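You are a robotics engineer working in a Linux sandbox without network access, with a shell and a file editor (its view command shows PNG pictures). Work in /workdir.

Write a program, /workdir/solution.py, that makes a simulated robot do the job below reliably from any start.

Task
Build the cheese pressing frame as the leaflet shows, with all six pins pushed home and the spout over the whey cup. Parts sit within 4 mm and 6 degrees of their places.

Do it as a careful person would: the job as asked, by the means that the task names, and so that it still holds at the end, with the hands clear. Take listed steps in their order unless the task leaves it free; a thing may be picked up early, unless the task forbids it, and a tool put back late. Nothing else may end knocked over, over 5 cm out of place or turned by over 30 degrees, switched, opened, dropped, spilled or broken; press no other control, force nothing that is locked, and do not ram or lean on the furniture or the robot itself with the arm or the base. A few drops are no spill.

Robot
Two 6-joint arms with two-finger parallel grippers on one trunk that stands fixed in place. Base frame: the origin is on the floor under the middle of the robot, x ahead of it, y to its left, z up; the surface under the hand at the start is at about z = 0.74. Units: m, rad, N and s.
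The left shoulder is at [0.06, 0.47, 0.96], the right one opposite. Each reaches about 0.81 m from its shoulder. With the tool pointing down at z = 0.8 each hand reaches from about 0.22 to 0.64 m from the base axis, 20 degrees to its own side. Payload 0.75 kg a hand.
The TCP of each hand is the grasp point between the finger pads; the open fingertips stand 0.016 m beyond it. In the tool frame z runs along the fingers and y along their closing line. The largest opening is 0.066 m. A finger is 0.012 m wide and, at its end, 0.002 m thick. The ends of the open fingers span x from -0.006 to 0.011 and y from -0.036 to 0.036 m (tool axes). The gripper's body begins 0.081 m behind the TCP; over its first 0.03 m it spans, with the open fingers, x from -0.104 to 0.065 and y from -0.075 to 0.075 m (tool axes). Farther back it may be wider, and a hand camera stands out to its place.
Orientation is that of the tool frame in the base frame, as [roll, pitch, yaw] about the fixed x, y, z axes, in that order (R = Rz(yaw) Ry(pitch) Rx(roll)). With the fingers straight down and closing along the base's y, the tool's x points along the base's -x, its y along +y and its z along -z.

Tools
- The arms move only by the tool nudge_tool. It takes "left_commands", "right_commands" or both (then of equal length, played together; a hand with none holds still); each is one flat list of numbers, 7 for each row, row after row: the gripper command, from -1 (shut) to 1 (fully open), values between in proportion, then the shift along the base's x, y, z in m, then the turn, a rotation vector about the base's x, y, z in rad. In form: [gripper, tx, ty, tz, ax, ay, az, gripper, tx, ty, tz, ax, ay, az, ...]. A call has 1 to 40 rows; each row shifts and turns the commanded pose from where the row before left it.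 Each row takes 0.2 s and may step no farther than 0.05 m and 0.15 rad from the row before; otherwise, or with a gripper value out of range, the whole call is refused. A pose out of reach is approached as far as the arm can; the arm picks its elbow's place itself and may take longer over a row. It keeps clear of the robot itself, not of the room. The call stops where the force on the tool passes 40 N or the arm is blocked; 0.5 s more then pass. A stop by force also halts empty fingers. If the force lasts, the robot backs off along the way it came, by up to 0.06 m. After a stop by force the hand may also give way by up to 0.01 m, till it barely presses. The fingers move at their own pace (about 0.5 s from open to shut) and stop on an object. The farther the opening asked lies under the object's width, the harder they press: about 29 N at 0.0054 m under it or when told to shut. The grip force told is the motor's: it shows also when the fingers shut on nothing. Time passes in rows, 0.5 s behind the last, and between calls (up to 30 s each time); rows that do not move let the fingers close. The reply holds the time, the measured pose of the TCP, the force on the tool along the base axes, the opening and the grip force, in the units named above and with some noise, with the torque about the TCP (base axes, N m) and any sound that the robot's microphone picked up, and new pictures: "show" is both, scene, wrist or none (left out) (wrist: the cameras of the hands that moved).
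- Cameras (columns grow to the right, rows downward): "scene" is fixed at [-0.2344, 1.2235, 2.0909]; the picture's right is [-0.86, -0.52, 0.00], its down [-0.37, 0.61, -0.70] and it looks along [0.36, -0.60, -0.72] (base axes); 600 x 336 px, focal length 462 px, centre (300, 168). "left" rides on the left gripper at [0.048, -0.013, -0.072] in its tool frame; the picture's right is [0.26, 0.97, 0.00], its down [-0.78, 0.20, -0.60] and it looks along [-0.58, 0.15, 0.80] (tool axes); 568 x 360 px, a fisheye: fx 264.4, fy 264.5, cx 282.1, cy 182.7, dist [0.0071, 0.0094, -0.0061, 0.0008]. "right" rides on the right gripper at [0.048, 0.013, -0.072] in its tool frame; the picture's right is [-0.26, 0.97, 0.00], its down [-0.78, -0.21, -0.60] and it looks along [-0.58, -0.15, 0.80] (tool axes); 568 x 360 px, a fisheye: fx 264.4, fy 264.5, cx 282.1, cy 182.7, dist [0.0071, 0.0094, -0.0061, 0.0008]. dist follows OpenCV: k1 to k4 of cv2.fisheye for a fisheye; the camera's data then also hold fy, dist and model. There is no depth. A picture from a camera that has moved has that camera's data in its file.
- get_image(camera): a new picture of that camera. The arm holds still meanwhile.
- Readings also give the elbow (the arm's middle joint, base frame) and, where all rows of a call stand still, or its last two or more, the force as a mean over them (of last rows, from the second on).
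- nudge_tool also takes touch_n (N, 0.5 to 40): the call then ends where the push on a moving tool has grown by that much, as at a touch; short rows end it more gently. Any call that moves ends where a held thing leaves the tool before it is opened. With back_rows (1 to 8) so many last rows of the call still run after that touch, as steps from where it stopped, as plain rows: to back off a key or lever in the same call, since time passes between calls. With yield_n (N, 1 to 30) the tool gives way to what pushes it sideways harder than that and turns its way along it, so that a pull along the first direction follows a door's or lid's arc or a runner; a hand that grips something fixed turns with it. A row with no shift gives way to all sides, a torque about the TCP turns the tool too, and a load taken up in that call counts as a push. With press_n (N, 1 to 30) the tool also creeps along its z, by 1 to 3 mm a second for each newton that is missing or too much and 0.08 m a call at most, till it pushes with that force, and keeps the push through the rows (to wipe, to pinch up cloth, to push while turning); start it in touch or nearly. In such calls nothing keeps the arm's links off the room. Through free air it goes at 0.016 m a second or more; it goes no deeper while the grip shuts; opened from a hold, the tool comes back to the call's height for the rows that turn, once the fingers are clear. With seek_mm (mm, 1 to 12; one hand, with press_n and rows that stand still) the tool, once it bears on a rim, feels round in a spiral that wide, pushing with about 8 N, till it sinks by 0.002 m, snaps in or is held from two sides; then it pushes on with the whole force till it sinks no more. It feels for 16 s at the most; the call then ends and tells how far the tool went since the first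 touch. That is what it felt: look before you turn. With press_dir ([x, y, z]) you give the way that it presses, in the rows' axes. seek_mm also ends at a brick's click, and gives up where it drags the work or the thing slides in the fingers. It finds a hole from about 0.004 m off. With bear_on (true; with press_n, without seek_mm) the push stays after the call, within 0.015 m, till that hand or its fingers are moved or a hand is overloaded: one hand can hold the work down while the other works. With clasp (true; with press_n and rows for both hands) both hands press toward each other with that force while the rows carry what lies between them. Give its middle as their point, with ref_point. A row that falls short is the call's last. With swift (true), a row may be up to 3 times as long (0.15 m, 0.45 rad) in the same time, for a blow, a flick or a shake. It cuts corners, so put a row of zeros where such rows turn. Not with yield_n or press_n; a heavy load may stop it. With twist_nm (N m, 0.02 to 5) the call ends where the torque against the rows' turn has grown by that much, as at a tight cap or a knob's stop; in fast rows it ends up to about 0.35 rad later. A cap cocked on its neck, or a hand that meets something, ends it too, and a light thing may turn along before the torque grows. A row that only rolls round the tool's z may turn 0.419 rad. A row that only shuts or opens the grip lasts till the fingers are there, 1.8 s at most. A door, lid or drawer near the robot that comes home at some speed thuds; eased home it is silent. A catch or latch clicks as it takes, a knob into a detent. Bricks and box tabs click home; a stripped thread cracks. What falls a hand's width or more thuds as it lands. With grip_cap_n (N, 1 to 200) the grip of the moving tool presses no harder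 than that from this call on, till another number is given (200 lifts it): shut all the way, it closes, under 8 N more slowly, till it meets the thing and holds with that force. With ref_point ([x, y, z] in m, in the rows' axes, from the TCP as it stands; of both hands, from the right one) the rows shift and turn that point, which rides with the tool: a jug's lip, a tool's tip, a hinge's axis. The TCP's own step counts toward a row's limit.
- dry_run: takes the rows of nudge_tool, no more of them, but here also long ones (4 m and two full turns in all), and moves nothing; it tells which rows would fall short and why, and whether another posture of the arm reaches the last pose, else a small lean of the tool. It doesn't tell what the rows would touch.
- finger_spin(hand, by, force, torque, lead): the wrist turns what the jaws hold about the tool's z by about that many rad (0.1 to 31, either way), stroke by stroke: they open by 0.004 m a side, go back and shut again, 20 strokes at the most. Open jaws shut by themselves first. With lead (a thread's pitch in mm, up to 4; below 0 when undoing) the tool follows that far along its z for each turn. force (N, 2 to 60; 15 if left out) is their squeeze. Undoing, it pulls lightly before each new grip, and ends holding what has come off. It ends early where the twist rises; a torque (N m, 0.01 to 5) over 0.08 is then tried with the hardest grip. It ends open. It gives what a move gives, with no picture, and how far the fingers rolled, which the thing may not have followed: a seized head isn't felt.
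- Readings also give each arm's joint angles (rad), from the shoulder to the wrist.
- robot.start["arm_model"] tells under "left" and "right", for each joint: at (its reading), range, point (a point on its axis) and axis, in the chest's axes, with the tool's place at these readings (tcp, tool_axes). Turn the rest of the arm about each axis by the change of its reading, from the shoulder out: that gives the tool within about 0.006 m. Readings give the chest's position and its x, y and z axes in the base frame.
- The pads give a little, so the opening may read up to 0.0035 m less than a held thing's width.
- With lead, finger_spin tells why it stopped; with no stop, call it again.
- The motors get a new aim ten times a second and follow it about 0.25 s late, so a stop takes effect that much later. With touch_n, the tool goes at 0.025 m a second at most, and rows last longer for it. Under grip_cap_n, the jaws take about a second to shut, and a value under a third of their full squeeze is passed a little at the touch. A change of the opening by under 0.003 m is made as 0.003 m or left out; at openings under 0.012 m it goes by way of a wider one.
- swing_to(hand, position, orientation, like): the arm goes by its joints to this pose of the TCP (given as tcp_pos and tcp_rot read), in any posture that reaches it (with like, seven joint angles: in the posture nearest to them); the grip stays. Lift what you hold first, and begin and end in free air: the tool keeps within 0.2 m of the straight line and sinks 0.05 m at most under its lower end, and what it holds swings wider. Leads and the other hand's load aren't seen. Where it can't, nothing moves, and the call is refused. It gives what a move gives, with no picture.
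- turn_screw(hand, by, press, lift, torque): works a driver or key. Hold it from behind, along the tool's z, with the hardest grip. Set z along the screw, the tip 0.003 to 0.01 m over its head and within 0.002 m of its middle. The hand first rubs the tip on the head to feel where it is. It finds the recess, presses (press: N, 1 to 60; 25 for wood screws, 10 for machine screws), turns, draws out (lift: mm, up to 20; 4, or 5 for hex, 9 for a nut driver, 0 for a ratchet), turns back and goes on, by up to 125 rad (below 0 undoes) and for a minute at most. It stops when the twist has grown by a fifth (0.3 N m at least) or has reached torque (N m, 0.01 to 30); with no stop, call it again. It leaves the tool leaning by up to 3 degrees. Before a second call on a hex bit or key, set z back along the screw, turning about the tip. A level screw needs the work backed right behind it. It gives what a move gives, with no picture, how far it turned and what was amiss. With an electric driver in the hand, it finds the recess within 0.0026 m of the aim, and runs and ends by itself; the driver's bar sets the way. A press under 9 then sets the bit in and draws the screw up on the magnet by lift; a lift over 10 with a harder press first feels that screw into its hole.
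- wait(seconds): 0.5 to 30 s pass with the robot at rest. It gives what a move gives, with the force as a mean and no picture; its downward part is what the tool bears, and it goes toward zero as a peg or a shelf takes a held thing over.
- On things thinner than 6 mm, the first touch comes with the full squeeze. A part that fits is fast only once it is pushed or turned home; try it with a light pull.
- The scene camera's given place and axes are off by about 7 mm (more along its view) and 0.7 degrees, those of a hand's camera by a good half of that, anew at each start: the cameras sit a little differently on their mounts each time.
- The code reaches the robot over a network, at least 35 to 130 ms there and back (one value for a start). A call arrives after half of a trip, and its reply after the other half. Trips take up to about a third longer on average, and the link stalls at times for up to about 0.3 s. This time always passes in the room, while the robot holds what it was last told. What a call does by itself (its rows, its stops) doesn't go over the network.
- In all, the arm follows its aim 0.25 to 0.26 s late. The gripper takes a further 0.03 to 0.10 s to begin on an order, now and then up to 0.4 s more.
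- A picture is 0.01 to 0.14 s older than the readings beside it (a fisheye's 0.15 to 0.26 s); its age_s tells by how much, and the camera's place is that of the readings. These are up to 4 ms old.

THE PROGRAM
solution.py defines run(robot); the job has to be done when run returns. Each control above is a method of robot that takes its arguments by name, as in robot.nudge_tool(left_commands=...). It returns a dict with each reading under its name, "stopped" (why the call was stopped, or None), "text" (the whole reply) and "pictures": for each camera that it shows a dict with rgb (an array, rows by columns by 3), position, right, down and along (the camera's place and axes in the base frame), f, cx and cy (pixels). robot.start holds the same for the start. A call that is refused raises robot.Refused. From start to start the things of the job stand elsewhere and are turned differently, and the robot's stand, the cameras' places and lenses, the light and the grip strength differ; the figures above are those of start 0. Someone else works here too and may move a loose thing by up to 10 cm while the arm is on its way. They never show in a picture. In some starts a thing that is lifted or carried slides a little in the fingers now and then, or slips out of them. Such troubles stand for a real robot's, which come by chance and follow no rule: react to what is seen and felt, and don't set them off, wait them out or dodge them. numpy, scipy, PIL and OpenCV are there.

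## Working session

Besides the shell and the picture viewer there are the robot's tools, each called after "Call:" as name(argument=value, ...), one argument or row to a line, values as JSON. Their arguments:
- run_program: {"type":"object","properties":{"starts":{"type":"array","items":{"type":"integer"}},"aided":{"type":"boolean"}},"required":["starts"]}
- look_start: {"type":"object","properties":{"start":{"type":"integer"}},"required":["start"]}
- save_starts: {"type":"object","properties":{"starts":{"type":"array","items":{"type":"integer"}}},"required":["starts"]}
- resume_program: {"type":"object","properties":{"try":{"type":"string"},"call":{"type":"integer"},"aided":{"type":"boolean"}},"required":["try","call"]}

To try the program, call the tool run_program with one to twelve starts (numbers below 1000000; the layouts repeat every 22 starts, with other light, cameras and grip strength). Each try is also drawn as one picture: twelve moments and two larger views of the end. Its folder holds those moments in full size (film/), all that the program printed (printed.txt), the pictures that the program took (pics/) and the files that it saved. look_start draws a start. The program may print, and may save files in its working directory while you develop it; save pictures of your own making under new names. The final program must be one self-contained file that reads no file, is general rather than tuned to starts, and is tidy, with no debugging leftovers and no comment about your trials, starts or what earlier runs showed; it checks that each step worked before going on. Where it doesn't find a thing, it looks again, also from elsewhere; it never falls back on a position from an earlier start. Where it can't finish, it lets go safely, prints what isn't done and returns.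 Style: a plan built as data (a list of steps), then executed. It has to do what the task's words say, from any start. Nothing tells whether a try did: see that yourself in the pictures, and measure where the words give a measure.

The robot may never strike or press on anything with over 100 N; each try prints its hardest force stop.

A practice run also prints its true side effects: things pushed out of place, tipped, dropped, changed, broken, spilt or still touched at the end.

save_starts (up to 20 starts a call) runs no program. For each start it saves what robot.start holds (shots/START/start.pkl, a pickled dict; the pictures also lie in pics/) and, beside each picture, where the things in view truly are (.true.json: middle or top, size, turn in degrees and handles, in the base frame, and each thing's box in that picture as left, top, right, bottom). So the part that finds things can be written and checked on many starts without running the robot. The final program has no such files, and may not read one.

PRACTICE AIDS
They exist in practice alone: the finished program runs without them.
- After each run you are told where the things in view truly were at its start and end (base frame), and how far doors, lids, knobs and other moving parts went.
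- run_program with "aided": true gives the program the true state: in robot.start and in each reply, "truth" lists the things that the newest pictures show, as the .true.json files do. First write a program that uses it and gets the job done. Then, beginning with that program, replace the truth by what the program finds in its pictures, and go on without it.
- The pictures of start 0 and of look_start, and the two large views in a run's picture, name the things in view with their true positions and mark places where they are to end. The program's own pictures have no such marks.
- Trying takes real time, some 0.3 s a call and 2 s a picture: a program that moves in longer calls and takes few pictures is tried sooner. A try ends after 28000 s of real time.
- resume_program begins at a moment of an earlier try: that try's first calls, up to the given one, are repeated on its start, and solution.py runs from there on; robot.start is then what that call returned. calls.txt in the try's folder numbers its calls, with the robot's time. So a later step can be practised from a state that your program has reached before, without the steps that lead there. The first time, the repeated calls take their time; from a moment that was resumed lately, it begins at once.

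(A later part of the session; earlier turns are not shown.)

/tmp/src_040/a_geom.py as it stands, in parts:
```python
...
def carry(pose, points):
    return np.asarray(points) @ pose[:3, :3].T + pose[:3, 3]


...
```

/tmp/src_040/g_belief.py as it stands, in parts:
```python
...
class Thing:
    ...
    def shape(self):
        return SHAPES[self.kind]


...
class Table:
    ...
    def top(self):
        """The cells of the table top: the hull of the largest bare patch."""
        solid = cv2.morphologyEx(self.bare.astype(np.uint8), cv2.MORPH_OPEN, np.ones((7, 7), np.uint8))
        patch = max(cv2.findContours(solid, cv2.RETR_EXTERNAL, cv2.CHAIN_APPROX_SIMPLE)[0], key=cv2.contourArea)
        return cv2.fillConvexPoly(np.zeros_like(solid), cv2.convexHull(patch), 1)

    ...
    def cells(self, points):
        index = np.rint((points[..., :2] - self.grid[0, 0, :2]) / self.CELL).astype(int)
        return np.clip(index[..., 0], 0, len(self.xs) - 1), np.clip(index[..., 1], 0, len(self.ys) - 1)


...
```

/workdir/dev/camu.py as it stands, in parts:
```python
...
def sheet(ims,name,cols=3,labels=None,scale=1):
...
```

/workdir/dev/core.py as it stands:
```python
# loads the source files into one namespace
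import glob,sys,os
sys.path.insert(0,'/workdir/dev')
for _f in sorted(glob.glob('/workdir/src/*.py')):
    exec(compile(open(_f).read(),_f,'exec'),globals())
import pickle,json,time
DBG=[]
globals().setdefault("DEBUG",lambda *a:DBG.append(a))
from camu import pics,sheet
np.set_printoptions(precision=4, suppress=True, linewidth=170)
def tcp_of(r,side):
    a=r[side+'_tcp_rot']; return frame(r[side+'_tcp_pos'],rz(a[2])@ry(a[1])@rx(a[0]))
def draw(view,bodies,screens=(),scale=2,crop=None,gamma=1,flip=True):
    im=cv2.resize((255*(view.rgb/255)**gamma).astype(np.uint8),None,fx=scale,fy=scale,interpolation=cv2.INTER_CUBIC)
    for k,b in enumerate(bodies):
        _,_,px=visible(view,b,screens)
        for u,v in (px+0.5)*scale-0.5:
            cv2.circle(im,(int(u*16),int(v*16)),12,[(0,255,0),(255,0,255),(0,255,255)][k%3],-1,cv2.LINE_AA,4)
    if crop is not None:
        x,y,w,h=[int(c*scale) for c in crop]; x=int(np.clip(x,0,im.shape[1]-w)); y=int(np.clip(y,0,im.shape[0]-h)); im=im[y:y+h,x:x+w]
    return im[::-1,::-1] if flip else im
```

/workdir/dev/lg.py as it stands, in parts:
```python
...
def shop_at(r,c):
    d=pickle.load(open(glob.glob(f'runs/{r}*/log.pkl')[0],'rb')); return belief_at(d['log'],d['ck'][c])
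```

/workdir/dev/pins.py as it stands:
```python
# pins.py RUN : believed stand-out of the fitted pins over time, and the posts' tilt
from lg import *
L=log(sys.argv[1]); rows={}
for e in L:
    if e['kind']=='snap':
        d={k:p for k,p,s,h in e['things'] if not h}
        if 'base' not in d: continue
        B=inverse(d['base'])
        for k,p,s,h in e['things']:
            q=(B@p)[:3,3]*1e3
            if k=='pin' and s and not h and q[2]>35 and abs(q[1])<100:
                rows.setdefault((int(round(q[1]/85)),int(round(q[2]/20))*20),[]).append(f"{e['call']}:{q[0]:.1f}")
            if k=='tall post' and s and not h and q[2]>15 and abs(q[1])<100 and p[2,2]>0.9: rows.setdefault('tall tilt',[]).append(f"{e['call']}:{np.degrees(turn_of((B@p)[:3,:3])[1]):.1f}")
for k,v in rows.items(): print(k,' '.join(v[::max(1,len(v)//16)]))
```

Call:
run_program(
  starts=[45,46],
)

```text
start 45: the program ran to its end; ended at 1787 s after 591 calls; force stops 0; side effects: wj tall post on the floor; picture: runs/041_start45/film.png
truly, at the start (base frame, m): tall post middle [0.704, 0.388, 0.753], turned 70.0 degrees; short post middle [0.56, 0.424, 0.753], turned 92.0 degrees; spouted dish middle [0.646, -0.185, 0.754], turned 2.0 degrees; baby cheese mould middle [0.778, -0.271, 0.77], turned 171.0 degrees; blue follower middle [0.429, 0.159, 0.755], turned -9.0 degrees; guide bar middle [0.5, 0.421, 0.749], turned -95.0 degrees; forked plunger middle [0.438, 0.38, 0.75], turned -98.0 degrees; press lever middle [0.627, 0.161, 0.751], turned 146.0 degrees; weight peg middle [0.349, -0.424, 0.78], turned -137.0 degrees; knobbed pin middle [0.558, -0.145, 0.748], turned 11.0 degrees; knobbed pin middle [0.353, -0.29, 0.748], turned -180.0 degrees; knobbed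 pin middle [0.355, -0.009, 0.748], turned -62.0 degrees; knobbed pin middle [0.557, -0.426, 0.748], turned -148.0 degrees; knobbed pin middle [0.502, -0.287, 0.748], turned 169.0 degrees; knobbed pin middle [0.615, -0.423, 0.748], turned -164.0 degrees; large iron weight middle [0.531, -0.234, 0.748], turned -76.0 degrees
truly, at the end (base frame, m): tall post middle [0.482, 0.742, 0.013], turned 10.0 degrees; short post middle [0.53, -0.035, 0.837], turned 90.0 degrees; spouted dish middle [0.646, -0.185, 0.754], turned 2.0 degrees; baby cheese mould middle [0.778, -0.271, 0.77], turned 171.0 degrees; blue follower middle [0.429, 0.159, 0.755], turned -9.0 degrees; guide bar middle [0.5, 0.421, 0.749], turned -95.0 degrees; forked plunger middle [0.438, 0.38, 0.75], turned -98.0 degrees; press lever middle [0.627, 0.161, 0.751], turned 146.0 degrees; weight peg middle [0.349, -0.424, 0.78], turned -137.0 degrees; knobbed pin middle [0.558, -0.145, 0.748], turned 11.0 degrees; knobbed pin middle [0.353, -0.29, 0.748], turned -180.0 degrees; knobbed pin middle [0.355, -0.009, 0.748], turned -62.0 degrees; knobbed pin middle [0.557, -0.426, 0.748], turned -148.0 degrees; knobbed pin middle [0.615, -0.423, 0.748], turned -164.0 degrees; large iron weight middle [0.531, -0.234, 0.748], turned -76.0 degrees; middling iron weight middle [0.453, -0.482, 0.748], turned 130.0 degrees
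tall post: the tall post cannot be placed as it is held
tall post: there is no way to bring the tall post
tall post: there is no way to bring the tall post
tall post: there is no way to bring the tall post
tall post: there is no way to bring the tall post
tall post: there is no way to bring the tall post
tall post: there is no way to bring the tall post
HOPELESS the tall post could not be fitted
calls 591 pics 249 real 1788 s, in calls 1629 s; shortpost@77 tallpost@108 tallpost@122 tallpost@132 tallpost@208 tallpost@283 tallpost@358 tallpost@438 tallpost@514

start 46: the program ran to its end; ended at 1959 s after 1079 calls; force stops 0; side effects: none; picture: runs/041_start46/film.png
truly, at the start (base frame, m): tall post middle [0.606, 0.474, 0.753], turned 91.0 degrees; short post middle [0.56, 0.532, 0.753], turned 90.0 degrees; spouted dish middle [0.573, -0.068, 0.754], turned -10.0 degrees; baby cheese mould middle [0.611, -0.221, 0.77], turned -92.0 degrees; blue follower middle [0.387, -0.328, 0.755], turned -49.0 degrees; guide bar middle [0.495, 0.478, 0.749], turned -84.0 degrees; forked plunger middle [0.392, 0.46, 0.75], turned -96.0 degrees; press lever middle [0.589, 0.212, 0.751], turned -95.0 degrees; weight peg middle [0.464, -0.003, 0.78], turned 136.0 degrees; knobbed pin middle [0.286, 0.0, 0.752], turned -127.0 degrees; knobbed pin middle [0.246, -0.117, 0.748], turned -42.0 degrees; knobbed pin middle [0.419, 0.075, 0.761], turned -125.0 degrees; knobbed pin middle [0.487, -0.253, 0.748], turned -45.0 degrees; knobbed pin middle [0.501, -0.18, 0.753], turned 65.0 degrees; knobbed pin middle [0.454, -0.09, 0.761], turned 10.0 degrees; large iron weight middle [0.438, -0.07, 0.748], turned -84.0 degrees
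truly, at the end (base frame, m): tall post middle [0.48, 0.285, 0.857], turned 90.0 degrees; short post middle [0.48, 0.114, 0.837], turned 90.0 degrees; spouted dish middle [0.461, 0.2, 0.775], turned -90.0 degrees; baby cheese mould middle [0.477, 0.199, 0.794], turned 1.0 degrees; blue follower middle [0.477, 0.198, 0.821], turned -126.0 degrees; guide bar middle [0.48, 0.2, 0.884], turned -90.0 degrees; forked plunger middle [0.48, 0.2, 0.895], turned 90.0 degrees; press lever middle [0.48, 0.153, 0.933], turned -90.0 degrees; weight peg middle [0.622, 0.57, 0.78], turned 94.0 degrees; knobbed pin middle [0.476, 0.285, 0.902], turned -88.0 degrees; knobbed pin middle [0.472, 0.284, 0.939], turned -10.0 degrees; knobbed pin middle [0.382, -0.076, 0.748], turned -1.0 degrees; knobbed pin middle [0.478, 0.115, 0.902], turned -88.0 degrees; knobbed pin middle [0.468, 0.285, 0.781], turned -91.0 degrees; knobbed pin middle [0.471, 0.115, 0.782], turned -86.0 degrees; large iron weight middle [0.438, -0.07, 0.748], turned -84.0 degrees
tall post: the tall post is not where it was
left bar pin: the pin is not in its place
left bar pin: the pin is not in its place
left bar pin: the pin is not in its place
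pivot pin: the pin is not in its place
pivot pin: the left arm has no free route
pivot pin: the left arm has no free route
pivot pin: the left arm has no free route
pivot pin: the pin is not in its place
pivot pin: the pin is not in its place
pivot pin: the left arm was stopped: stopped in row 6 (left hand): the held thing left the tool; the commanded pose is now the measured one
HOPELESS the pivot pin could not be fitted
calls 1079 pics 218 real 2450 s, in calls 2261 s; shortpost@53 tallpost@81 tallpost@85 tallpost@109 rightsock@140 leftsocke@188 leftsocke@213 cup@260 dish@299 dish@322 dish@348 dish@371 mould@400 mould@425 follower@453 follower@477 guidebar@509 rightbarp@545 leftbarpi@602 leftbarpi@661 leftbarpi@706 leftbarpi@752 plunger@797 lever@826 lever@849 pivotpin@880 pivotpin@939 pivotpin@951 pivotpin@952 pivotpin@953 pivotpin@985 pivotpin@1029 pivotpin@1042
```

```bash
cd /workdir; cat dev/tr.sh; ls runs | tail -3; mv runs/041_start46 runs/042_start46 2>/dev/null; bash dev/tr.sh 041 106 140 | cut -c1-200; cat /tmp/plan1.txt
```

```text
# tr.sh RUN [from] [to] : compact trace
awk -v a=${2:-0} -v b=${3:-99999} '$1>=a && $1<=b' /workdir/runs/$1*/trace.txt | grep -v -E "^[0-9]+ +(jaws [1-9]|bring $|fit $|enter $|poke $|/bring -> )" | sed -E 's/ -> None//; s/ +/ /g; s/\[ /[/g; s/ \]/]/g' | cut -c1-170
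039_start48
041_start45
041_start46
107 glide err[1.3 -0.1 0.7 0.1 -0.2 -0.1]
108 look l 10 dtool [-0.7 0.2 0.2]
108 review -> True off[-0.2 0.1 0.7] rot[-0.2 -0. 0.] h0.7
108 ==== STEP tall post call 108
108 next_move tall post -> move tall post 2.8 via [63.7 62.8 75.3] 
108 take tall post left c0.3+0.9 w26 gap46 z[23 91 34] x[-8 -33 94] at[-2 -10 78] MK True
110 travel_to err[-1.6 -0.3 0.7 0. -0.1 0.2]
112 look l 2 dtool [-0.3 -0. -0.2]
114 glide err[3.3 1.2 -1.2 -0.1 -0.4 -0.2]
115 look l 1 dtool [-0.5 0.3 -0.3]
116 glide err[-2. -0. 0.3 -0.1 0.4 -0.]
117 steer err[0.3 -0.9 0.7 0. 0.3 0.]
118 steer err[-0.7 0.5 -0.3 0.2 0.5 0.1]
119 jaws 0.0m 25.5
120 glide err[0.3 -0.3 -0.6 -0.2 0. 0.1]
121 look l 1 held:True dtool [-0. 0.1 -0.8] dheld [0.9 0.7 -2.8 -12.8 0.1 -5.1]
121 put tall post [63.7 62.8 75.3]
121 /bring !! Setback('the tall post cannot be placed as it is held')
121 /put !! Setback('the tall post cannot be placed as it is held')
122 jaws 0.0m 25.5
122 ==== STEP tall post call 122
122 next_move tall post -> move tall post 1.6 via [45.7 73. 75.3] 
122 put tall post [45.7 73. 75.3]
125 travel_to err[-1.2 -2.8 -3.1 -0.2 0.2 0.3]
126 look l 3 held:True dtool [0.2 -0.2 -0.4] dheld [-0.3 -0. 0.1 0.1 0.3 -0.]
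127 glide err[0.9 1.6 4.1 0.1 -0.3 -0.]
128 push 0.7N err[0.6 0.9 0. 0.1 0.1 0.1]
131 glide err[1.5 0.1 1.8 0.3 -0.2 0.2]
132 look l 2 -tall post LOST tall post dtool [-0.1 -0.1 -0.2]
132 ==== STEP tall post call 132
135 look l 3 dtool [-0.2 -0. -0.2]
137 look l 1 dtool [-0.1 0. 0.1]
139 look l 4 dtool [-0.5 0.5 -0.2]
29 shL0.2 taL0.2 piR0.2 piR>2.4 piL0.1 cuL0.4 diR>3.7 diL1.3 moR2.3 foL0.6 guL>3.2 guL0.0 piR0.3 piR>2.1 piL0.1 plL0.5 piR>3.7 leL5.4 tip leR1.1 (y-83,z0.6,x0.8) piL1.0 piL>2.2 piL0.0 peR0.1 laR0.2 miR0.9 smR0.9 71
30 shL0.2 taL0.0 piR0.2 piL0.5 piL>2.5 cuL0.4 diR1.8 moR0.8 foL0.5 guL0.0 piL0.1 piL1.2 plL>3.0 plL0.4 piR>2.7 leL>4.1 leR1.1 (y-113,z0.5,x0.9) piL0.2 piR0.8 peR0.1 laR0.1 miR0.8 smR0.8 53
31 shL0.2 taL0.0 piR0.2 piR>2.0 piL0.1 cuL0.4 diL>2.8 diL0.5 moR>1.7 moL0.0 foL0.5 guL0.0 piR1.4 piL>2.9 piL0.1 plL0.9 piL>8.8 leR2.9 (y-109,z0.7,x-0.7) piL0.1 piR>3.3 piL0.0 peR0.4 laR0.4 miR1.2 smR1.2 98
32 shL0.2 taL>2.5 taL0.0 piR0.4 piR0.3 cuL0.4 diR1.2 moR0.2 foL0.1 guL0.0 piR0.4 piL1.6 plL0.4 piR>2.8 leR2.2 (y-158,z0.6,x0.8) piL0.2 piR1.2 peR0.0 laR0.0 miR0.8 smR0.8 66
34 shL0.2 taL0.0 piR1.0 piL2.3 cuL0.4 diR>4.5 diL1.2 moR2.3 foL0.3 guL0.0 piL2.3 piR>2.2 piL0.1 plL1.3 leL>3.7 leR1.4 (y-78,z0.6,x-0.8) piL>3.0 piL0.0 piR>2.5 piR0.1 peR0.1 laR0.2 miR0.9 smR0.9 76
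35 shL0.2 taL0.0 piR0.5 piR1.1 cuL0.4 diR0.6 moR0.0 foR0.1 guL1.7 piR1.3 piR>2.1 piR0.1 plL1.0 piR>2.2 leR2.3 (y-157,z0.5,x0.6) piL0.1 piL>2.4 piL0.1 peR0.0 laR0.0 miR1.0 smR0.9 44
36 shL0.2 taL0.4 piR0.1 piL1.3 cuL0.4 diR>3.9 diL1.6 moR1.9 foL0.1 guL0.0 piR0.9 piR>2.2 piL0.1 plL1.4 piR>5.5 leL>3.7 leR1.1 (y-79,z0.7,x-0.7) piL0.5 piR>2.7 piR0.1 peR0.1 laR0.1 miR0.9 smR0.9 134
37 shL0.6 taL0.1 piR0.1 piL1.2 cuL0.4 diR>4.9 diL0.8 moR>1.8 moL0.0 foL0.6 guL0.0 piL1.8 piR>1.9 piL0.1 plL0.4 piL>3.3 leL>4.2 leR2.0 (y-153,z0.6,x-0.8) piL0.1 piR>3.1 piL0.2 peR0.3 laR0.4 miR1.1 smR1.1 61
38 shL0.2 taL0.6 piR0.3 piL0.7 cuL0.4 diL>3.5 diL0.6 moR>2.1 moL0.4 foL0.0 guL>2.6 guL0.0 piL0.6 piL1.5 plL0.6 piR>2.3 leL4.9 tip leR1.9 (y-158,z0.6,x0.8) piL0.2 piR>2.6 piL0.0 peR0.7 laR1.8 miL1.5 smR1.6 35
39 shL0.2 taL0.0 piR1.7 piL2.4 piL>2.7 cuL0.4 diR1.1 moR0.1 foR0.5 guL0.0 piL0.1 piR2.4 plL>2.0 plL0.4 piR>5.3 leR1.5 (y-151,z0.3,x-0.7) piL0.9 piR>3.7 piR0.0 peR0.0 laR0.0 miR0.8 smR0.8 149
22 shL0.2 taL1.1 piR0.9 piL1.0 cuL0.4 diR>3.3 diL0.9 moR>1.7 moL0.0 foL0.7 guL0.0 piR1.1 piL2.1 plL0.6 piR>1.9 leL>6.2 leR2.8 (y-153,z0.5,x-0.6) piL0.2 piR2.3 peR0.3 laR0.4 miL1.1 smR1.1 67
23 shL0.7 taL>2.8 taL0.0 piL0.2 piR>1.7 piL0.1 cuL0.4 diR>3.2 diL1.1 moR2.6 foL0.5 guL1.7 piR0.1 piR>1.7 piL0.1 plL0.4 piR>2.1 leL>4.7 leR1.6 (y-151,z0.3,x-0.7) piL0.1 piR>2.5 piL0.1 peR0.1 laR0.2 miR1.0 smR1.0 40
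24 shL0.9 taL0.0 piR1.0 piR>2.1 piL0.4 cuL0.4 diR>6.8 peL>5.2 diR>3.4 diL1.1 moR>1.9 moL0.1 foR>2.1 foL0.3 guL0.0 piR1.8 piL2.4 plL0.4 leL>4.5 leR1.9 (y-153,z0.5,x-0.6) piL1.9 piL>2.1 piL0.0 peL0.1 laL0.2 miR1.7 smR1.7 56
25 shL0.2 taL>3.1 taL0.0 piR0.2 piL2.1 cuL0.4 diR>2.9 diL1.0 moR1.0 foL1.1 guL0.1 piR0.2 piR>2.1 piL0.1 plL0.4 piR>3.0 leL>6.2 leR1.4 (y-83,z0.6,x0.8) piL0.2 piR>3.1 piL0.1 peR0.1 laR0.1 miR0.9 smR0.9 40
26 shL0.2 taL0.2 piR0.1 piL0.2 cuL1.7 diR>2.8 diR1.1 moR0.1 foR0.5 guL1.6 piR0.3 piR1.2 plL0.4 leL>3.4 leR0.2 (y-34,z0.5,x0.9) piL0.9 piR1.4 peR0.1 laR0.0 miR0.9 smR0.8 41
27 shL0.2 taL0.0 piR0.1 piL0.2 cuL0.4 diL>2.6 diL0.5 moR>1.8 moL0.2 foL0.2 guL0.0 piL0.7 piR>2.1 piL0.2 plL0.4 piR>5.6 leL>7.3 leR1.8 (y-153,z0.6,x-0.8) piL0.5 piL>4.2 piL0.0 peR0.4 laL0.1 miR1.2 smR1.2 150
28 shL1.0 piL>3.2 taL0.0 piR0.2 piL0.1 cuL0.4 diR>3.2 diL1.2 moR1.2 foL0.1 guL0.1 piR0.9 piR>2.3 piL0.3 plL0.4 piR>2.1 leL>4.7 leR1.3 (y-113,z0.5,x0.9) piL0.1 piL>2.6 piL0.1 peR0.1 laR0.1 miR0.9 smR0.9 64
40 shL0.2 taL1.2 piR0.4 piL0.8 piL>2.7 cuL0.4 diR>3.4 diL1.2 moR>1.8 moL0.0 foL0.5 guL0.0 piL0.1 piL2.1 plL0.4 piR>4.8 piR>4.8 piR>4.8 piR>4.8 piR>4.8 the lever could not be fitted 277
41 shL0.2 taL0.7 piR0.1 piL1.5 cuL0.4 diR>6.0 diR>3.0 diL1.1 moR>1.8 moL0.0 foL0.5 guL0.0 piR0.3 piL1.9 plL0.4 piR>3.3 leL>3.4 leR1.3 (y-113,z0.6,x0.8) piL0.2 piR2.6 peR0.1 laR0.2 miR0.9 smR0.9 68
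```

```bash
cd /workdir && cat > dev/tmap.py <<'E'
from lg import *
def tmap(b,fx=2):
    im=np.zeros(b.table.bare.shape+(3,),np.uint8); im[b.table.seen]=(70,0,0); im[b.table.top()>0]+=np.array((0,90,0),np.uint8); im[b.table.bare]+=np.array((0,0,160),np.uint8)
    for x in b.things+b.table.fixtures:
        r,c=b.table.cells(carry(x.pose,x.shape.skeleton)); im[r,c]=(255,255,255)
    return np.ascontiguousarray(cv2.resize(im[::-1,::-1],None,fx=fx,fy=fx,interpolation=0))
if __name__=='__main__':
    sheet([tmap(shop_at(a.split(':')[0],int(a.split(':')[1])).belief) for a in sys.argv[1:]],'v/b.png',2,sys.argv[1:])
E
python dev/tmap.py 041:122 042:53; python dev/lg.py 041 126 132 raw
```

```text
(no output)
```

View /workdir/v/b.png

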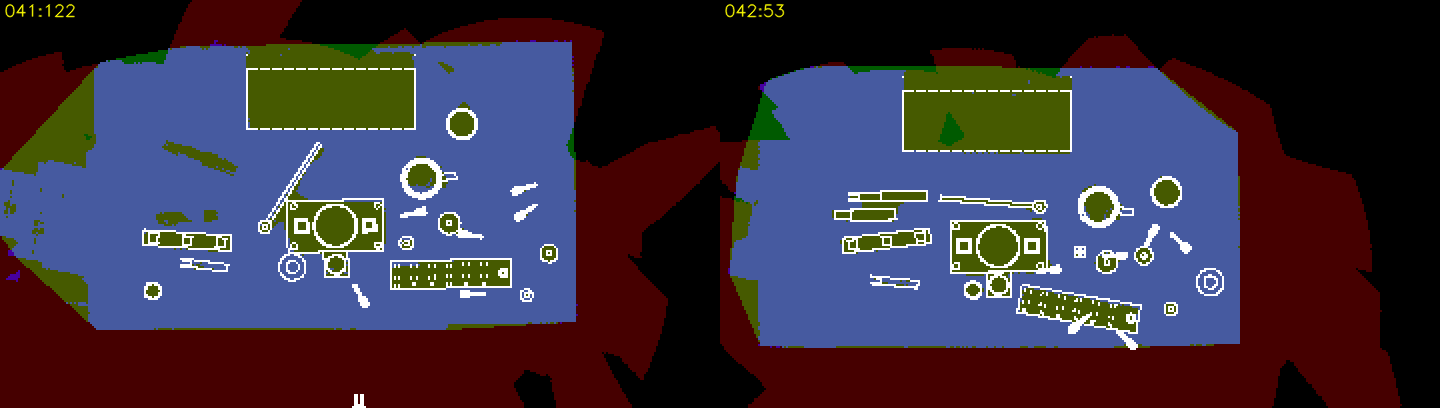

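View /workdir/v/a.png

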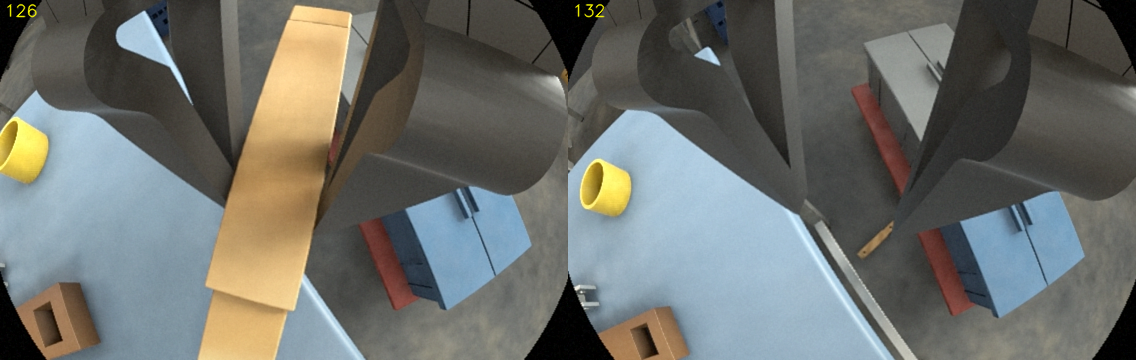

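```bash
cd /workdir && bash dev/tr.sh 042 602 797 | grep -v -E "steer|glide" | cut -c1-150
```

```text
602 look l 13 dtool [0.2 -0.8 0.1]
602 review -> True off[-1.6 -0.2 0.2] rot[-0. -0.9 2.6] h1.7
602 ==== STEP left bar pin call 602
602 next_move pin -> move pin 2.1 
602 take pin left c0.8+0.5 w16 gap27 z[0 0 -100] x[-100 0 0] at[-10 0 10] True
603 travel_to err[-1.3 1.1 -5.2 0.5 0.2 0.2]
605 look l 6 dtool [-1.5 -1.4 0.7]
608 look l 6 dtool [-0.7 -0.6 -0.3]
612 jaws 0.0m 14.5
614 look l 8 held:True dtool [-0.9 -1.1 -0.] dheld [0.6 -0.3 -1.1 -0. -1.2 1.2]
616 travel_to err[-2.3 1.5 -2.5 0.2 0.5 0.3]
617 look l 13 held:True dtool [-0.4 -1.1 -0.3] dheld [0.2 0.2 -0.4 0.1 -0.7 -0.9]
619 look l 14 held:True dtool [-0.3 -0.6 0.4] dheld [0. 0. -0. 0. 0. -0.2]
623 push 0.4N err[1.5 0.6 0.7 -0. -0.2 -0.1]
624 push 0.4N err[1.2 0. 0.8 -0. -0.2 -0.1]
624 slide 25.0m -> 23.8m 
625 push 0.4N err[1.3 0.7 0.8 -0. -0.2 -0.1]
626 push 0.4N err[-0.2 0.6 1.1 0. -0. -0.1]
627 push 0.5N err[0.5 -0. 1. -0. -0.1 -0.1]
627 slide 0.5m -> 0.0m 
631 look l 14 dtool [-0.6 -1.5 0.4]
631 review -> True off[-1.8 0.1 0.1] rot[0. -0.4 -0.2] h1.8
632 jaws 0.0m 0.0
634 travel_to err[1.3 1. -3.5 0.2 0.2 0.3]
635 look l 12 dtool [-0.7 -0.9 0.1]
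638 push 3.0N err[1.7 0.1 1.6 -0.5 -0.2 -0.2]
639 push 3.0N err[-1.5 0. -0.9 -0. 0.4 -0.1]
640 push 5.8N err[-0.8 -0.8 -0.7 -0.1 0.3 -0.1]
641 push 7.0N err[-1.5 -1.5 -1.1 -0. 0.4 -0.7]
641 slide -9.0m -> -3.2m 
645 /poke -> <<run_path>.Hand object at 0x7f9a013ee270> 
646 look l 13 dtool [-0.6 -0.9 -0.1]
646 review -> True off[-3.4 -0.1 0.2] rot[0. -1.2 -0.5] h3.4
647 jaws 0.0m 0.0
648 travel_to err[-0.1 -1.5 -2.9 0.2 0.1 -0.1]
649 look l 13 dtool [-0.5 -0.4 0.2]
652 push 0.4N err[0.1 -0.1 0.3 0.2 0.2 -0.1]
653 push 3.0N err[1.5 0.5 0.5 -0.4 0.1 0.2]
654 push 3.0N err[-1.3 -0.2 -1.9 0.1 0.2 -0.2]
655 push 5.8N err[-1.4 -1. -1.3 -0.1 0.4 -0.1]
656 push 7.0N err[-0.9 -1.3 -0.9 -0.2 0.3 -0.1]
656 slide -9.0m -> -3.1m 
660 /poke -> <<run_path>.Hand object at 0x7f9a013ee270> 
661 look l 13 dtool [-0.7 -0.7 -0.]
661 review -> True off[-3.6 -0.1 0.2] rot[0. -1.2 -1.] h3.7
661 /fit !! Setback('the pin is not in its place')
661 ==== STEP left bar pin call 661
661 next_move pin -> move pin 0.2 
661 take pin left c0.1+0.0 w16 gap36 z[50 0 -87] x[-87 0 -50] at[-16 0 12] False
662 travel_to err[-0.3 -0.9 -2.1 0.6 0.2 -0.]
664 look l 13 dtool [-0.4 -0.4 0.6]
667 look l 13 dtool [-0.5 -0.5 0.2]
671 jaws 0.0m 14.5
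672 look l 11 held:True dtool [-0.6 -0.4 0.1] dheld [-1.1 -0.1 0.6 -0.3 -0. -0.6]
673 push 0.4N err[-0.3 -0.7 1. 0.2 -0.1 -0.3]
673 slide 0.5m -> 0.8m 
677 look l 11 dtool [-0.5 -0.8 0.2]
677 review -> True off[-4. -0.3 0.2] rot[0. -1.1 -0.1] h4.0
678 jaws 0.0m 0.0
679 travel_to err[-0.3 -2.1 -2.4 -0.1 0.1 0.]
680 look l 13 dtool [-0.2 -0.5 0.1]
683 push 3.0N err[1.9 2.7 0.6 0. 0.1 0.2]
684 push 3.0N err[-1.2 0.9 -1.7 0.1 0.4 -0.]
685 push 5.8N err[-0.6 -0.4 -0.9 -0.2 0.4 0.2]
686 push 6.3N err[-1.4 -1.1 -1.7 -0.1 0.5 0.]
687 push 7.0N err[-1.2 -1.9 -2. -0.1 0.5 -0.1]
687 slide -9.0m -> -3.2m 
691 /poke -> <<run_path>.Hand object at 0x7f9a013ee270> 
692 look l 13 dtool [-0.8 -0.9 0.1]
692 review -> True off[-4. -0.5 0.1] rot[0.1 -1.3 -1.4] h4.0
693 jaws 0.0m 0.0
694 travel_to err[-0.5 -0.7 -3. 0.2 0.1 0.]
695 look l 13 dtool [-0.3 -0.4 -0.1]
698 push 3.0N err[1.3 2.5 0.3 -0.1 0. 0.4]
699 push 3.0N err[-1.5 1.8 -1.2 -0. 0.3 0.2]
700 push 5.8N err[-0.9 0.1 -1. -0.2 0.3 0.2]
701 push 7.0N err[-1. -0.3 -1.3 -0. 0.3 -0.1]
701 slide -9.0m -> -2.8m 
705 /poke -> <<run_path>.Hand object at 0x7f9a013ee270> 
706 look l 13 dtool [-0.7 -0.6 0.2]
706 review -> True off[-3.8 -0.4 0.1] rot[0.1 -1.2 -0.9] h3.9
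706 /fit !! Setback('the pin is not in its place')
706 ==== STEP left bar pin call 706
706 next_move pin -> move pin 0.2 
706 take pin left c0.1+0.0 w16 gap36 z[50 0 -87] x[-87 0 -50] at[-16 0 12] False
707 travel_to err[-1.4 0.8 -3.7 0.1 0.5 0.4]
709 look l 13 dtool [-0.1 -0.4 0.4]
712 look l 13 dtool [-0.3 -0.4 0.3]
716 jaws 0.0m 14.5
717 look l 11 held:True dtool [-0.3 -0.7 -0.3] dheld [-0.9 -0.1 0.2 -0.2 -0.2 -0.3]
718 push 0.4N err[0.2 -0.7 1. 0. -0.1 -0.5]
718 slide 0.5m -> 0.4m 
722 look l 12 dtool [-0.6 -1. -0.1]
722 review -> True off[-4.5 -0.3 0.2] rot[0.1 -1.4 -0.5] h4.5
723 jaws 0.0m 0.0
724 travel_to err[-0.7 0.3 -1.6 0.1 0.1 -0.2]
725 look l 13 dtool [-0.3 -0.5 -0.2]
728 push 0.4N err[2.6 0.4 0.6 -0.1 -0.1 -0.1]
729 push 3.0N err[-1.4 -0.5 -1.5 -0.2 0.2 -0.1]
730 push 5.8N err[-0.5 -0.7 -2.2 -0. 0.4 0.1]
731 push 6.2N err[-1.3 -1.9 -1.9 -0.3 0.4 -0.]
732 push 7.0N err[-1.1 -2.3 -1.8 -0.4 0.3 -0.]
732 slide -9.0m -> -3.1m 
736 /poke -> <<run_path>.Hand object at 0x7f9a013ee270> 
737 look l 13 dtool [-1. -0.6 0.1]
737 review -> True off[-3.8 -0.4 0.1] rot[0.1 -1.3 -1.1] h3.8
738 jaws 0.0m 0.0
739 travel_to err[-1.4 -0.3 -3.6 0.4 0.6 0.2]
740 look l 13 dtool [-0.2 -0.4 -0.1]
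743 push 0.4N err[1.2 0.7 -0.3 -0. -0.1 0.3]
744 push 3.0N err[-0.2 -0.2 -1. 0.2 0.3 -0.5]
745 push 3.2N err[-1.2 0.3 -1.8 0.2 0.4 0.]
746 push 6.1N err[-1. -1.6 -2. 0.1 0.2 -0.6]
747 push 7.0N err[-1.1 -1.7 -2. 0.1 0.2 -0.5]
747 slide -9.0m -> -2.8m 
751 /poke -> <<run_path>.Hand object at 0x7f9a013ee270> 
752 look l 13 dtool [-0.8 -0.5 0.3]
752 review -> True off[-3.9 -0.4 0.1] rot[0.1 -1.2 -1.5] h3.9
752 /fit !! Setback('the pin is not in its place')
752 ==== STEP left bar pin call 752
752 next_move pin -> move pin 0.2 
752 take pin left c0.1+0.0 w16 gap36 z[50 0 -87] x[-87 0 -50] at[-16 0 12] False
753 travel_to err[-1.1 -0.1 -3.7 0.2 0.2 0.1]
755 look l 13 dtool [-0.2 -0.6 0.1]
758 look l 13 dtool [-0.2 -0.5 -0.1]
762 jaws 0.0m 14.5
763 look l 11 held:True dtool [-0. -0.5 0.3] dheld [0.2 -0.3 0.2 -0.1 -1.8 -0.1]
764 push 0.4N err[0.1 -0.3 0.9 0.1 -0.2 -0.3]
764 slide 0.5m -> 0.4m 
768 look l 12 dtool [-0.9 -0.7 -0.1]
768 review -> True off[-4.5 -0.3 0.2] rot[0.1 -1.5 -0.5] h4.5
769 jaws 0.0m 0.0
770 travel_to err[-1.9 -0.6 -1.4 -0.2 0. -0.2]
771 look l 13 dtool [-0.3 -0.4 0.2]
774 push 0.4N err[1.1 0.4 -0.9 0.5 0.1 0.]
775 push 3.0N err[1.1 -1.1 -0.3 -0.1 -0.1 -0.2]
776 push 3.0N err[-1.3 -1.2 -2.1 0.2 0.1 -0.4]
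777 push 5.8N err[-0.8 -1.9 -2.9 0.2 0.4 -0.4]
778 push 7.0N err[-1. -3.6 -2. -0.3 0.2 0.1]
778 slide -9.0m -> -3.3m 
782 /poke -> <<run_path>.Hand object at 0x7f9a013ee270> 
783 look l 13 dtool [-0.4 0.1 -0.2]
783 review -> True off[-3.9 0.1 0.1] rot[0. -0.9 -3.6] h4.0
784 jaws 0.0m 0.0
785 travel_to err[-1.1 -1.3 -2. 0.1 -0.1 -0.]
786 look l 13 dtool [-0.1 -0.5 0.1]
789 push 3.0N err[2.2 2.1 0.8 -0.2 -0.1 -0.]
790 push 3.0N err[-1.2 0.4 -1.4 -0.2 0.3 -0.2]
791 push 5.8N err[-1.2 -0. -0.7 -0.2 0.2 0.]
792 push 7.0N err[-1.5 -0.4 -0.5 -0.1 0.3 -0.3]
792 slide -9.0m -> -2.8m 
796 /poke -> <<run_path>.Hand object at 0x7f9a013ee270> 
797 look l 13 dtool [-0.6 -0.7 0.3]
797 review -> True off[-2.4 0. 0.3] rot[0. -0.8 -1.2] h2.4
797 ==== STEP plunger call 797
797 next_move plunger -> move plunger 0.4 
797 take plunger left c0.0+0.2 w19 gap39 z[0 87 -50] x[0 50 87] at[0 -11 111] True
```

```bash
cd /workdir && python dev/lg.py 042 631 646 692 797 both f=tall_post:-15,0,142 w=110,90 s=3.3 c=4
```

```text
(no output)
```

View /workdir/v/a.png

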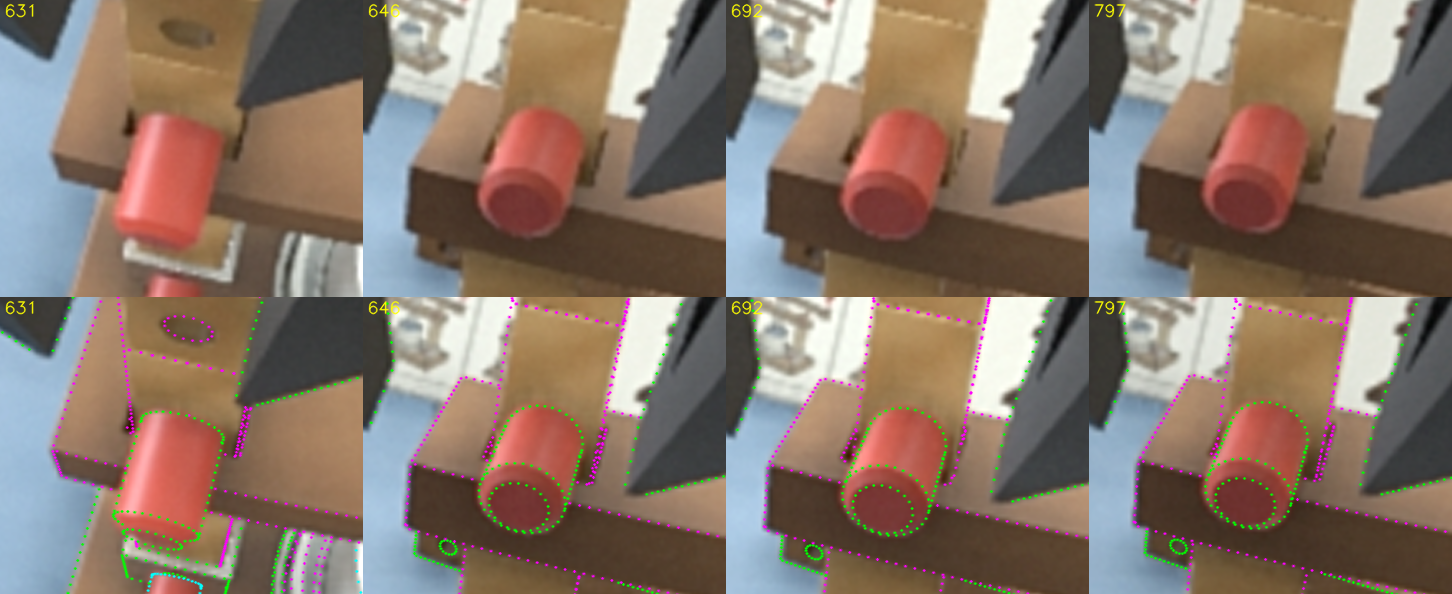

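```bash
cd /workdir && python dev/pins.py 042 2>&1 | head -30; bash dev/tr.sh 042 826 1079 | grep -v -E "steer|glide|dtool.*XX" | cut -c1-130 | awk '!/push/ || NR%1==0' | sed -E 's/dtool \[[^]]*\]//' | head -150
```

```text
tall tilt 140:-0.1 172:-0.1 371:-0.1 498:-0.3 586:-0.5 635:-0.5 672:-0.1 709:0.0 740:-0.2 771:-0.3 810:-0.4 862:-0.4 925:-0.3 957:-0.3 991:-0.2 1029:1.0 1061:1.0
(-1, 40) 172:-18.5 188:-17.8 234:-17.3 260:-17.3 338:-17.2 390:-17.2 419:-17.1 443:-17.1 453:-17.1 477:-16.9 487:-17.0 509:-16.9 565:-16.9 592:-17.2 614:-17.6 619:-17.9 649:-18.0 695:-18.2 740:-18.2 786:-18.2 898:-18.2 1061:-17.9
(1, 40) 246:-19.4 266:-18.2 388:-17.5 445:-17.2 509:-17.4 631:-17.8 661:-18.3 680:-18.4 709:-18.8 725:-19.0 755:-19.4 771:-19.6 801:-20.0 856:-20.0 913:-20.2 1004:-20.8
(-1, 160) 586:-21.2 619:-12.8 646:-12.4 664:-12.3 680:-12.2 706:-12.3 722:-12.4 740:-12.4 758:-12.4 783:-12.4 815:-12.4 898:-12.4 928:-12.4 945:-12.5 971:-12.5 988:-12.5 1004:-12.6 1029:-12.6 1058:-12.7
(1, 160) 631:-13.0 664:-14.8 692:-14.4 712:-15.1 752:-14.5 768:-15.8 801:-13.6 826:-13.2 910:-13.3 928:-13.7 945:-13.9 960:-14.2 985:-14.3 1001:-14.6 1018:-15.1 1035:-15.2 1058:-14.9
(1, 200) 910:-15.4 925:-17.7 939:-18.6 942:-17.3 945:-16.4 957:-17.8 971:-19.9 985:-18.4 988:-16.8 991:-16.1 1001:-19.9 1015:-19.5 1029:-18.6 1032:-17.4 1035:-16.4
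826 look l 16 
826 review -> True off[-0.5 1.1 -0.3] rot[-0.8 -0.1 0.5] h-0.3
826 ==== STEP lever call 826
826 next_move lever -> move pin 3.4 via [48.6 64.8 74.8] 
826 take pin left c1.5+0.2 w16 gap36 z[-60 0 -80] x[80 0 -60] at[-8 0 12] True
828 travel_to err[-0.1 0.8 0.2 0. 0.2 -0.3]
830 look l 3 
833 look l 3 
837 jaws 0.0m 14.5
839 look l 3 held:True  dheld [0.1 -0.3 0.4 -0.5 2.5 -0.6]
839 put pin [48.6 64.8 74.8]
842 travel_to err[0.2 -2.4 -2. 0.1 0.2 -0.]
843 look l 9 held:True  dheld [-0.8 0.2 1.9 0.1 -1. 0.1]
845 push 0.7N err[-0.8 -1.1 -0.5 -0.3 0.1 0.1]
849 look l 5 
849 ==== STEP lever call 849
849 next_move lever -> move lever 4.5 
849 take lever left c0.0+0.4 w11 gap31 z[0 -21 -98] x[0 -98 21] at[0 35 18] True
851 travel_to err[0.5 1.2 -0.1 0.1 -0.1 -0.1]
853 look l 6 
856 look l 5 
860 jaws 0.0m 9.7
862 look l 5 held:True  dheld [-1. 0.3 1.4 -0.1 -1.5 0.1]
864 travel_to err[-1.3 -0.9 0.4 -0.1 -0.1 0.1]
865 look l 8 held:True  dheld [-0.4 -0.1 -0.6 0.4 0.7 0.1]
867 look l 8 held:True  dheld [-0. -0. 0.1 0.1 -0. 0.]
875 push 0.4N err[-0. 0.9 -1.1 0.1 -0.1 -0.1]
875 slide 16.8m -> 15.6m 
876 push 1.5N err[0.6 1. -0.7 0.1 -0. -0.1]
876 slide -1.0m -> -1.6m 
880 look l 10 
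880 review -> True off[0.6 0. -0.] rot[0.5 1. 0.9] h0.7
880 ==== STEP pivot pin call 880
880 next_move pin -> move pin 0.0 
880 take pin left c0.0+0.0 w16 gap36 z[50 0 -87] x[-87 0 -50] at[-16 0 12] True
882 travel_to err[-0.4 -0.3 -0.1 -0. -0.1 -0.2]
884 look l 1 
887 look l 1 
891 jaws 0.0m 14.5
893 look l 1 held:True  dheld [-0.8 -0. 0.3 -0.3 -0.5 -0.5]
895 travel_to err[-0.7 -1.3 -2.2 0.4 0.1 0.]
896 look l 13 held:True  dheld [-0.1 -0.2 0.1 0.3 -0.1 0.6]
898 look l 13 held:True  dheld [0.2 -0.1 -0.2 0.1 0.1 0.1]
902 push 0.4N err[1.1 -0.1 0.2 -0.2 -0.2 0.1]
903 push 0.4N err[-0. -0.1 0.2 0.1 -0.3 -0.1]
903 slide 25.0m -> 25.0m 
904 push 0.4N err[0.6 -0. 0.1 0. -0.2 -0.]
905 push 0.4N err[0.3 -0.1 0.2 0. -0.2 -0.]
906 push 0.4N err[0. 0.2 0.1 -0. -0.2 -0.]
906 slide 0.5m -> 0.4m 
910 look l 11 -pin 
910 review -> True off[-2.4 -0.5 0.1] rot[0.1 -1. 0.2] h2.4
911 jaws 0.0m 0.0
912 travel_to err[-1. 1. -0.8 0.3 0. -0.1]
913 look l 13 
916 push 3.0N err[3.4 2.1 1.4 -0.2 -0.2 -0.]
917 push 3.0N err[-0.3 1.5 -1.1 -0.1 0.1 -0.1]
918 push 3.2N err[-2.8 -0.5 -2.5 -0.2 0.5 -0.4]
919 push 6.2N err[-1. -1.5 -1.6 -0.3 0.3 -0.3]
920 push 7.0N err[-1.2 -1.7 -1.9 -0.2 0.4 -0.6]
920 slide -9.0m -> -6.7m 
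924 /poke -> <<run_path>.Hand object at 0x7f9a013ee270> 
925 look l 13 
925 review -> True off[-5.9 0.8 -4.6] rot[-0.4 -3.4 -0.5] h6.0
926 jaws 0.0m 0.0
927 travel_to err[-1.2 -0.9 -2.3 0.2 0.2 -0.2]
928 look l 13 
931 push 0.4N err[0.8 -0.1 1.2 -0.1 0.1 -0.2]
932 push 3.0N err[3.9 3.1 2.3 -0. -0.4 0.4]
933 push 3.0N err[3. 2.5 2.9 -0.1 -0.4 0.3]
934 push 3.0N err[2.7 1.7 3.4 -0.2 -0.4 0.3]
934 slide -9.0m -> -11.8m 
938 /poke -> <<run_path>.Hand object at 0x7f9a013ee270> 
939 look l 13 
939 review -> True off[-6.8 0.7 -4.2] rot[-0.1 -2.2 1.] h6.8
939 /fit !! Setback('the pin is not in its place')
939 ==== STEP pivot pin call 939
939 next_move pin -> move pin 0.0 
939 take pin left c0.0+0.0 w16 gap36 z[50 0 -87] x[-87 0 -50] at[-16 0 12] False
940 travel_to err[0.3 0.1 -2.3 0.5 0.4 -0.1]
942 look l 13 
945 look l 13 
949 jaws 0.0m 14.5
950 look l 12 held:True  dheld [-0.6 -0.3 1. -0.1 -0.3 -0.1]
950 travel_to !! Setback('the left arm has no free route')
950 /bring !! Setback('the left arm has no free route')
950 /fit !! Setback('the left arm has no free route')
951 jaws 0.0m 14.3
951 ==== STEP pivot pin call 951
951 next_move pin -> move pin 0.0 
951 travel_to !! Setback('the left arm has no free route')
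951 /bring !! Setback('the left arm has no free route')
951 /fit !! Setback('the left arm has no free route')
952 jaws 0.0m 14.5
952 ==== STEP pivot pin call 952
952 next_move pin -> move pin 0.0 
952 travel_to !! Setback('the left arm has no free route')
952 /bring !! Setback('the left arm has no free route')
952 /fit !! Setback('the left arm has no free route')
953 jaws 0.0m 14.5
953 ==== STEP pivot pin call 953
953 next_move pin -> move pin 0.0 
957 look l 13 
957 review -> True off[-5.9 0.9 -4.2] rot[0. -3.8 0.9] h6.0
958 jaws 0.0m 0.0
959 travel_to err[-0.5 -0.9 -1.4 0.3 0.1 0.1]
960 look l 13 
963 push 0.4N err[-0. 0.4 0.5 0.4 -0.1 0.]
964 push 3.0N err[3.9 2.8 2.4 -0.3 -0.6 0.2]
965 push 3.0N err[3.5 2.6 3.4 -0.3 -0.8 0.1]
966 push 3.0N err[3. 1.5 3.8 -0.4 -0.9 0.1]
966 slide -9.0m -> -12.2m 
970 /poke -> <<run_path>.Hand object at 0x7f9a013ee270> 
971 look l 13 
971 review -> True off[-7.8 1. -4.] rot[-0.2 -2.2 2.] h7.8
972 jaws 0.0m 0.0
973 travel_to err[-0.3 -0.2 -2.9 0.2 0.4 0.1]
974 look l 13 
977 push 0.4N err[1.1 1. 1. 0.2 -0.4 -0.4]
978 push 3.0N err[2.9 4.7 0.4 0.4 -0.4 0.]
979 push 3.0N err[3.1 3.9 1.8 0.1 -0.7 0.2]
980 push 3.0N err[1.4 3.2 1.7 0.1 -0.5 0.1]
980 slide -9.0m -> -10.5m 
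984 /poke -> <<run_path>.Hand object at 0x7f9a013ee270> 
985 look l 13 
985 review -> True off[-6.4 1.3 -4.3] rot[-0.1 -3.6 2.9] h6.5
985 /fit !! Setback('the pin is not in its place')
985 ==== STEP pivot pin call 985
985 next_move pin -> move pin 0.0 
985 take pin left c0.0+0.0 w16 gap36 z[50 0 -87] x[-87 0 -50] at[-16 0 12] False
986 travel_to err[0.1 0.7 1.6 0. 0.1 0.]
988 look l 13 
991 look l 13 
995 jaws 0.0m 14.5
996 look l 10 -pin held:True  dheld [-0.9 -0.1 1.1 -0.1 -0.1 -0.3]
997 push 0.4N err[0.1 1.2 -3.5 0.2 -0. -0.1]
997 slide 0.5m -> 0.4m 
1001 look l 13 
1001 review -> True off[-9.4 0.9 -3.5] rot[-0. -0.9 0.2] h9.4
1002 jaws 0.0m 0.0
1003 travel_to err[-0.2 -1.4 -1.1 0.1 -0. -0.1]
1004 look l 13 
1007 push 0.4N err[0.8 0.1 0. -0. -0.1 -0.1]
1008 push 3.0N err[3.7 3. 2. -0.1 -0.4 0.4]
1009 push 3.0N err[2.3 1.4 2.6 -0.1 -0.5 0.1]
1010 push 3.0N err[0.6 0.3 3.3 -0. -0.3 -0.]
1010 slide -9.0m -> -9.7m 
1014 /poke -> <<run_path>.Hand object at 0x7f9a013ee270> 
1015 look l 13 
1015 review -> True off[-9.2 1.7 -3.7] rot[-0.2 -1.3 2.1] h9.2
```

```bash
cd /workdir && python dev/lg.py 042 880 896 910 925 c=2 s=1.25
```

```text
(no output)
```

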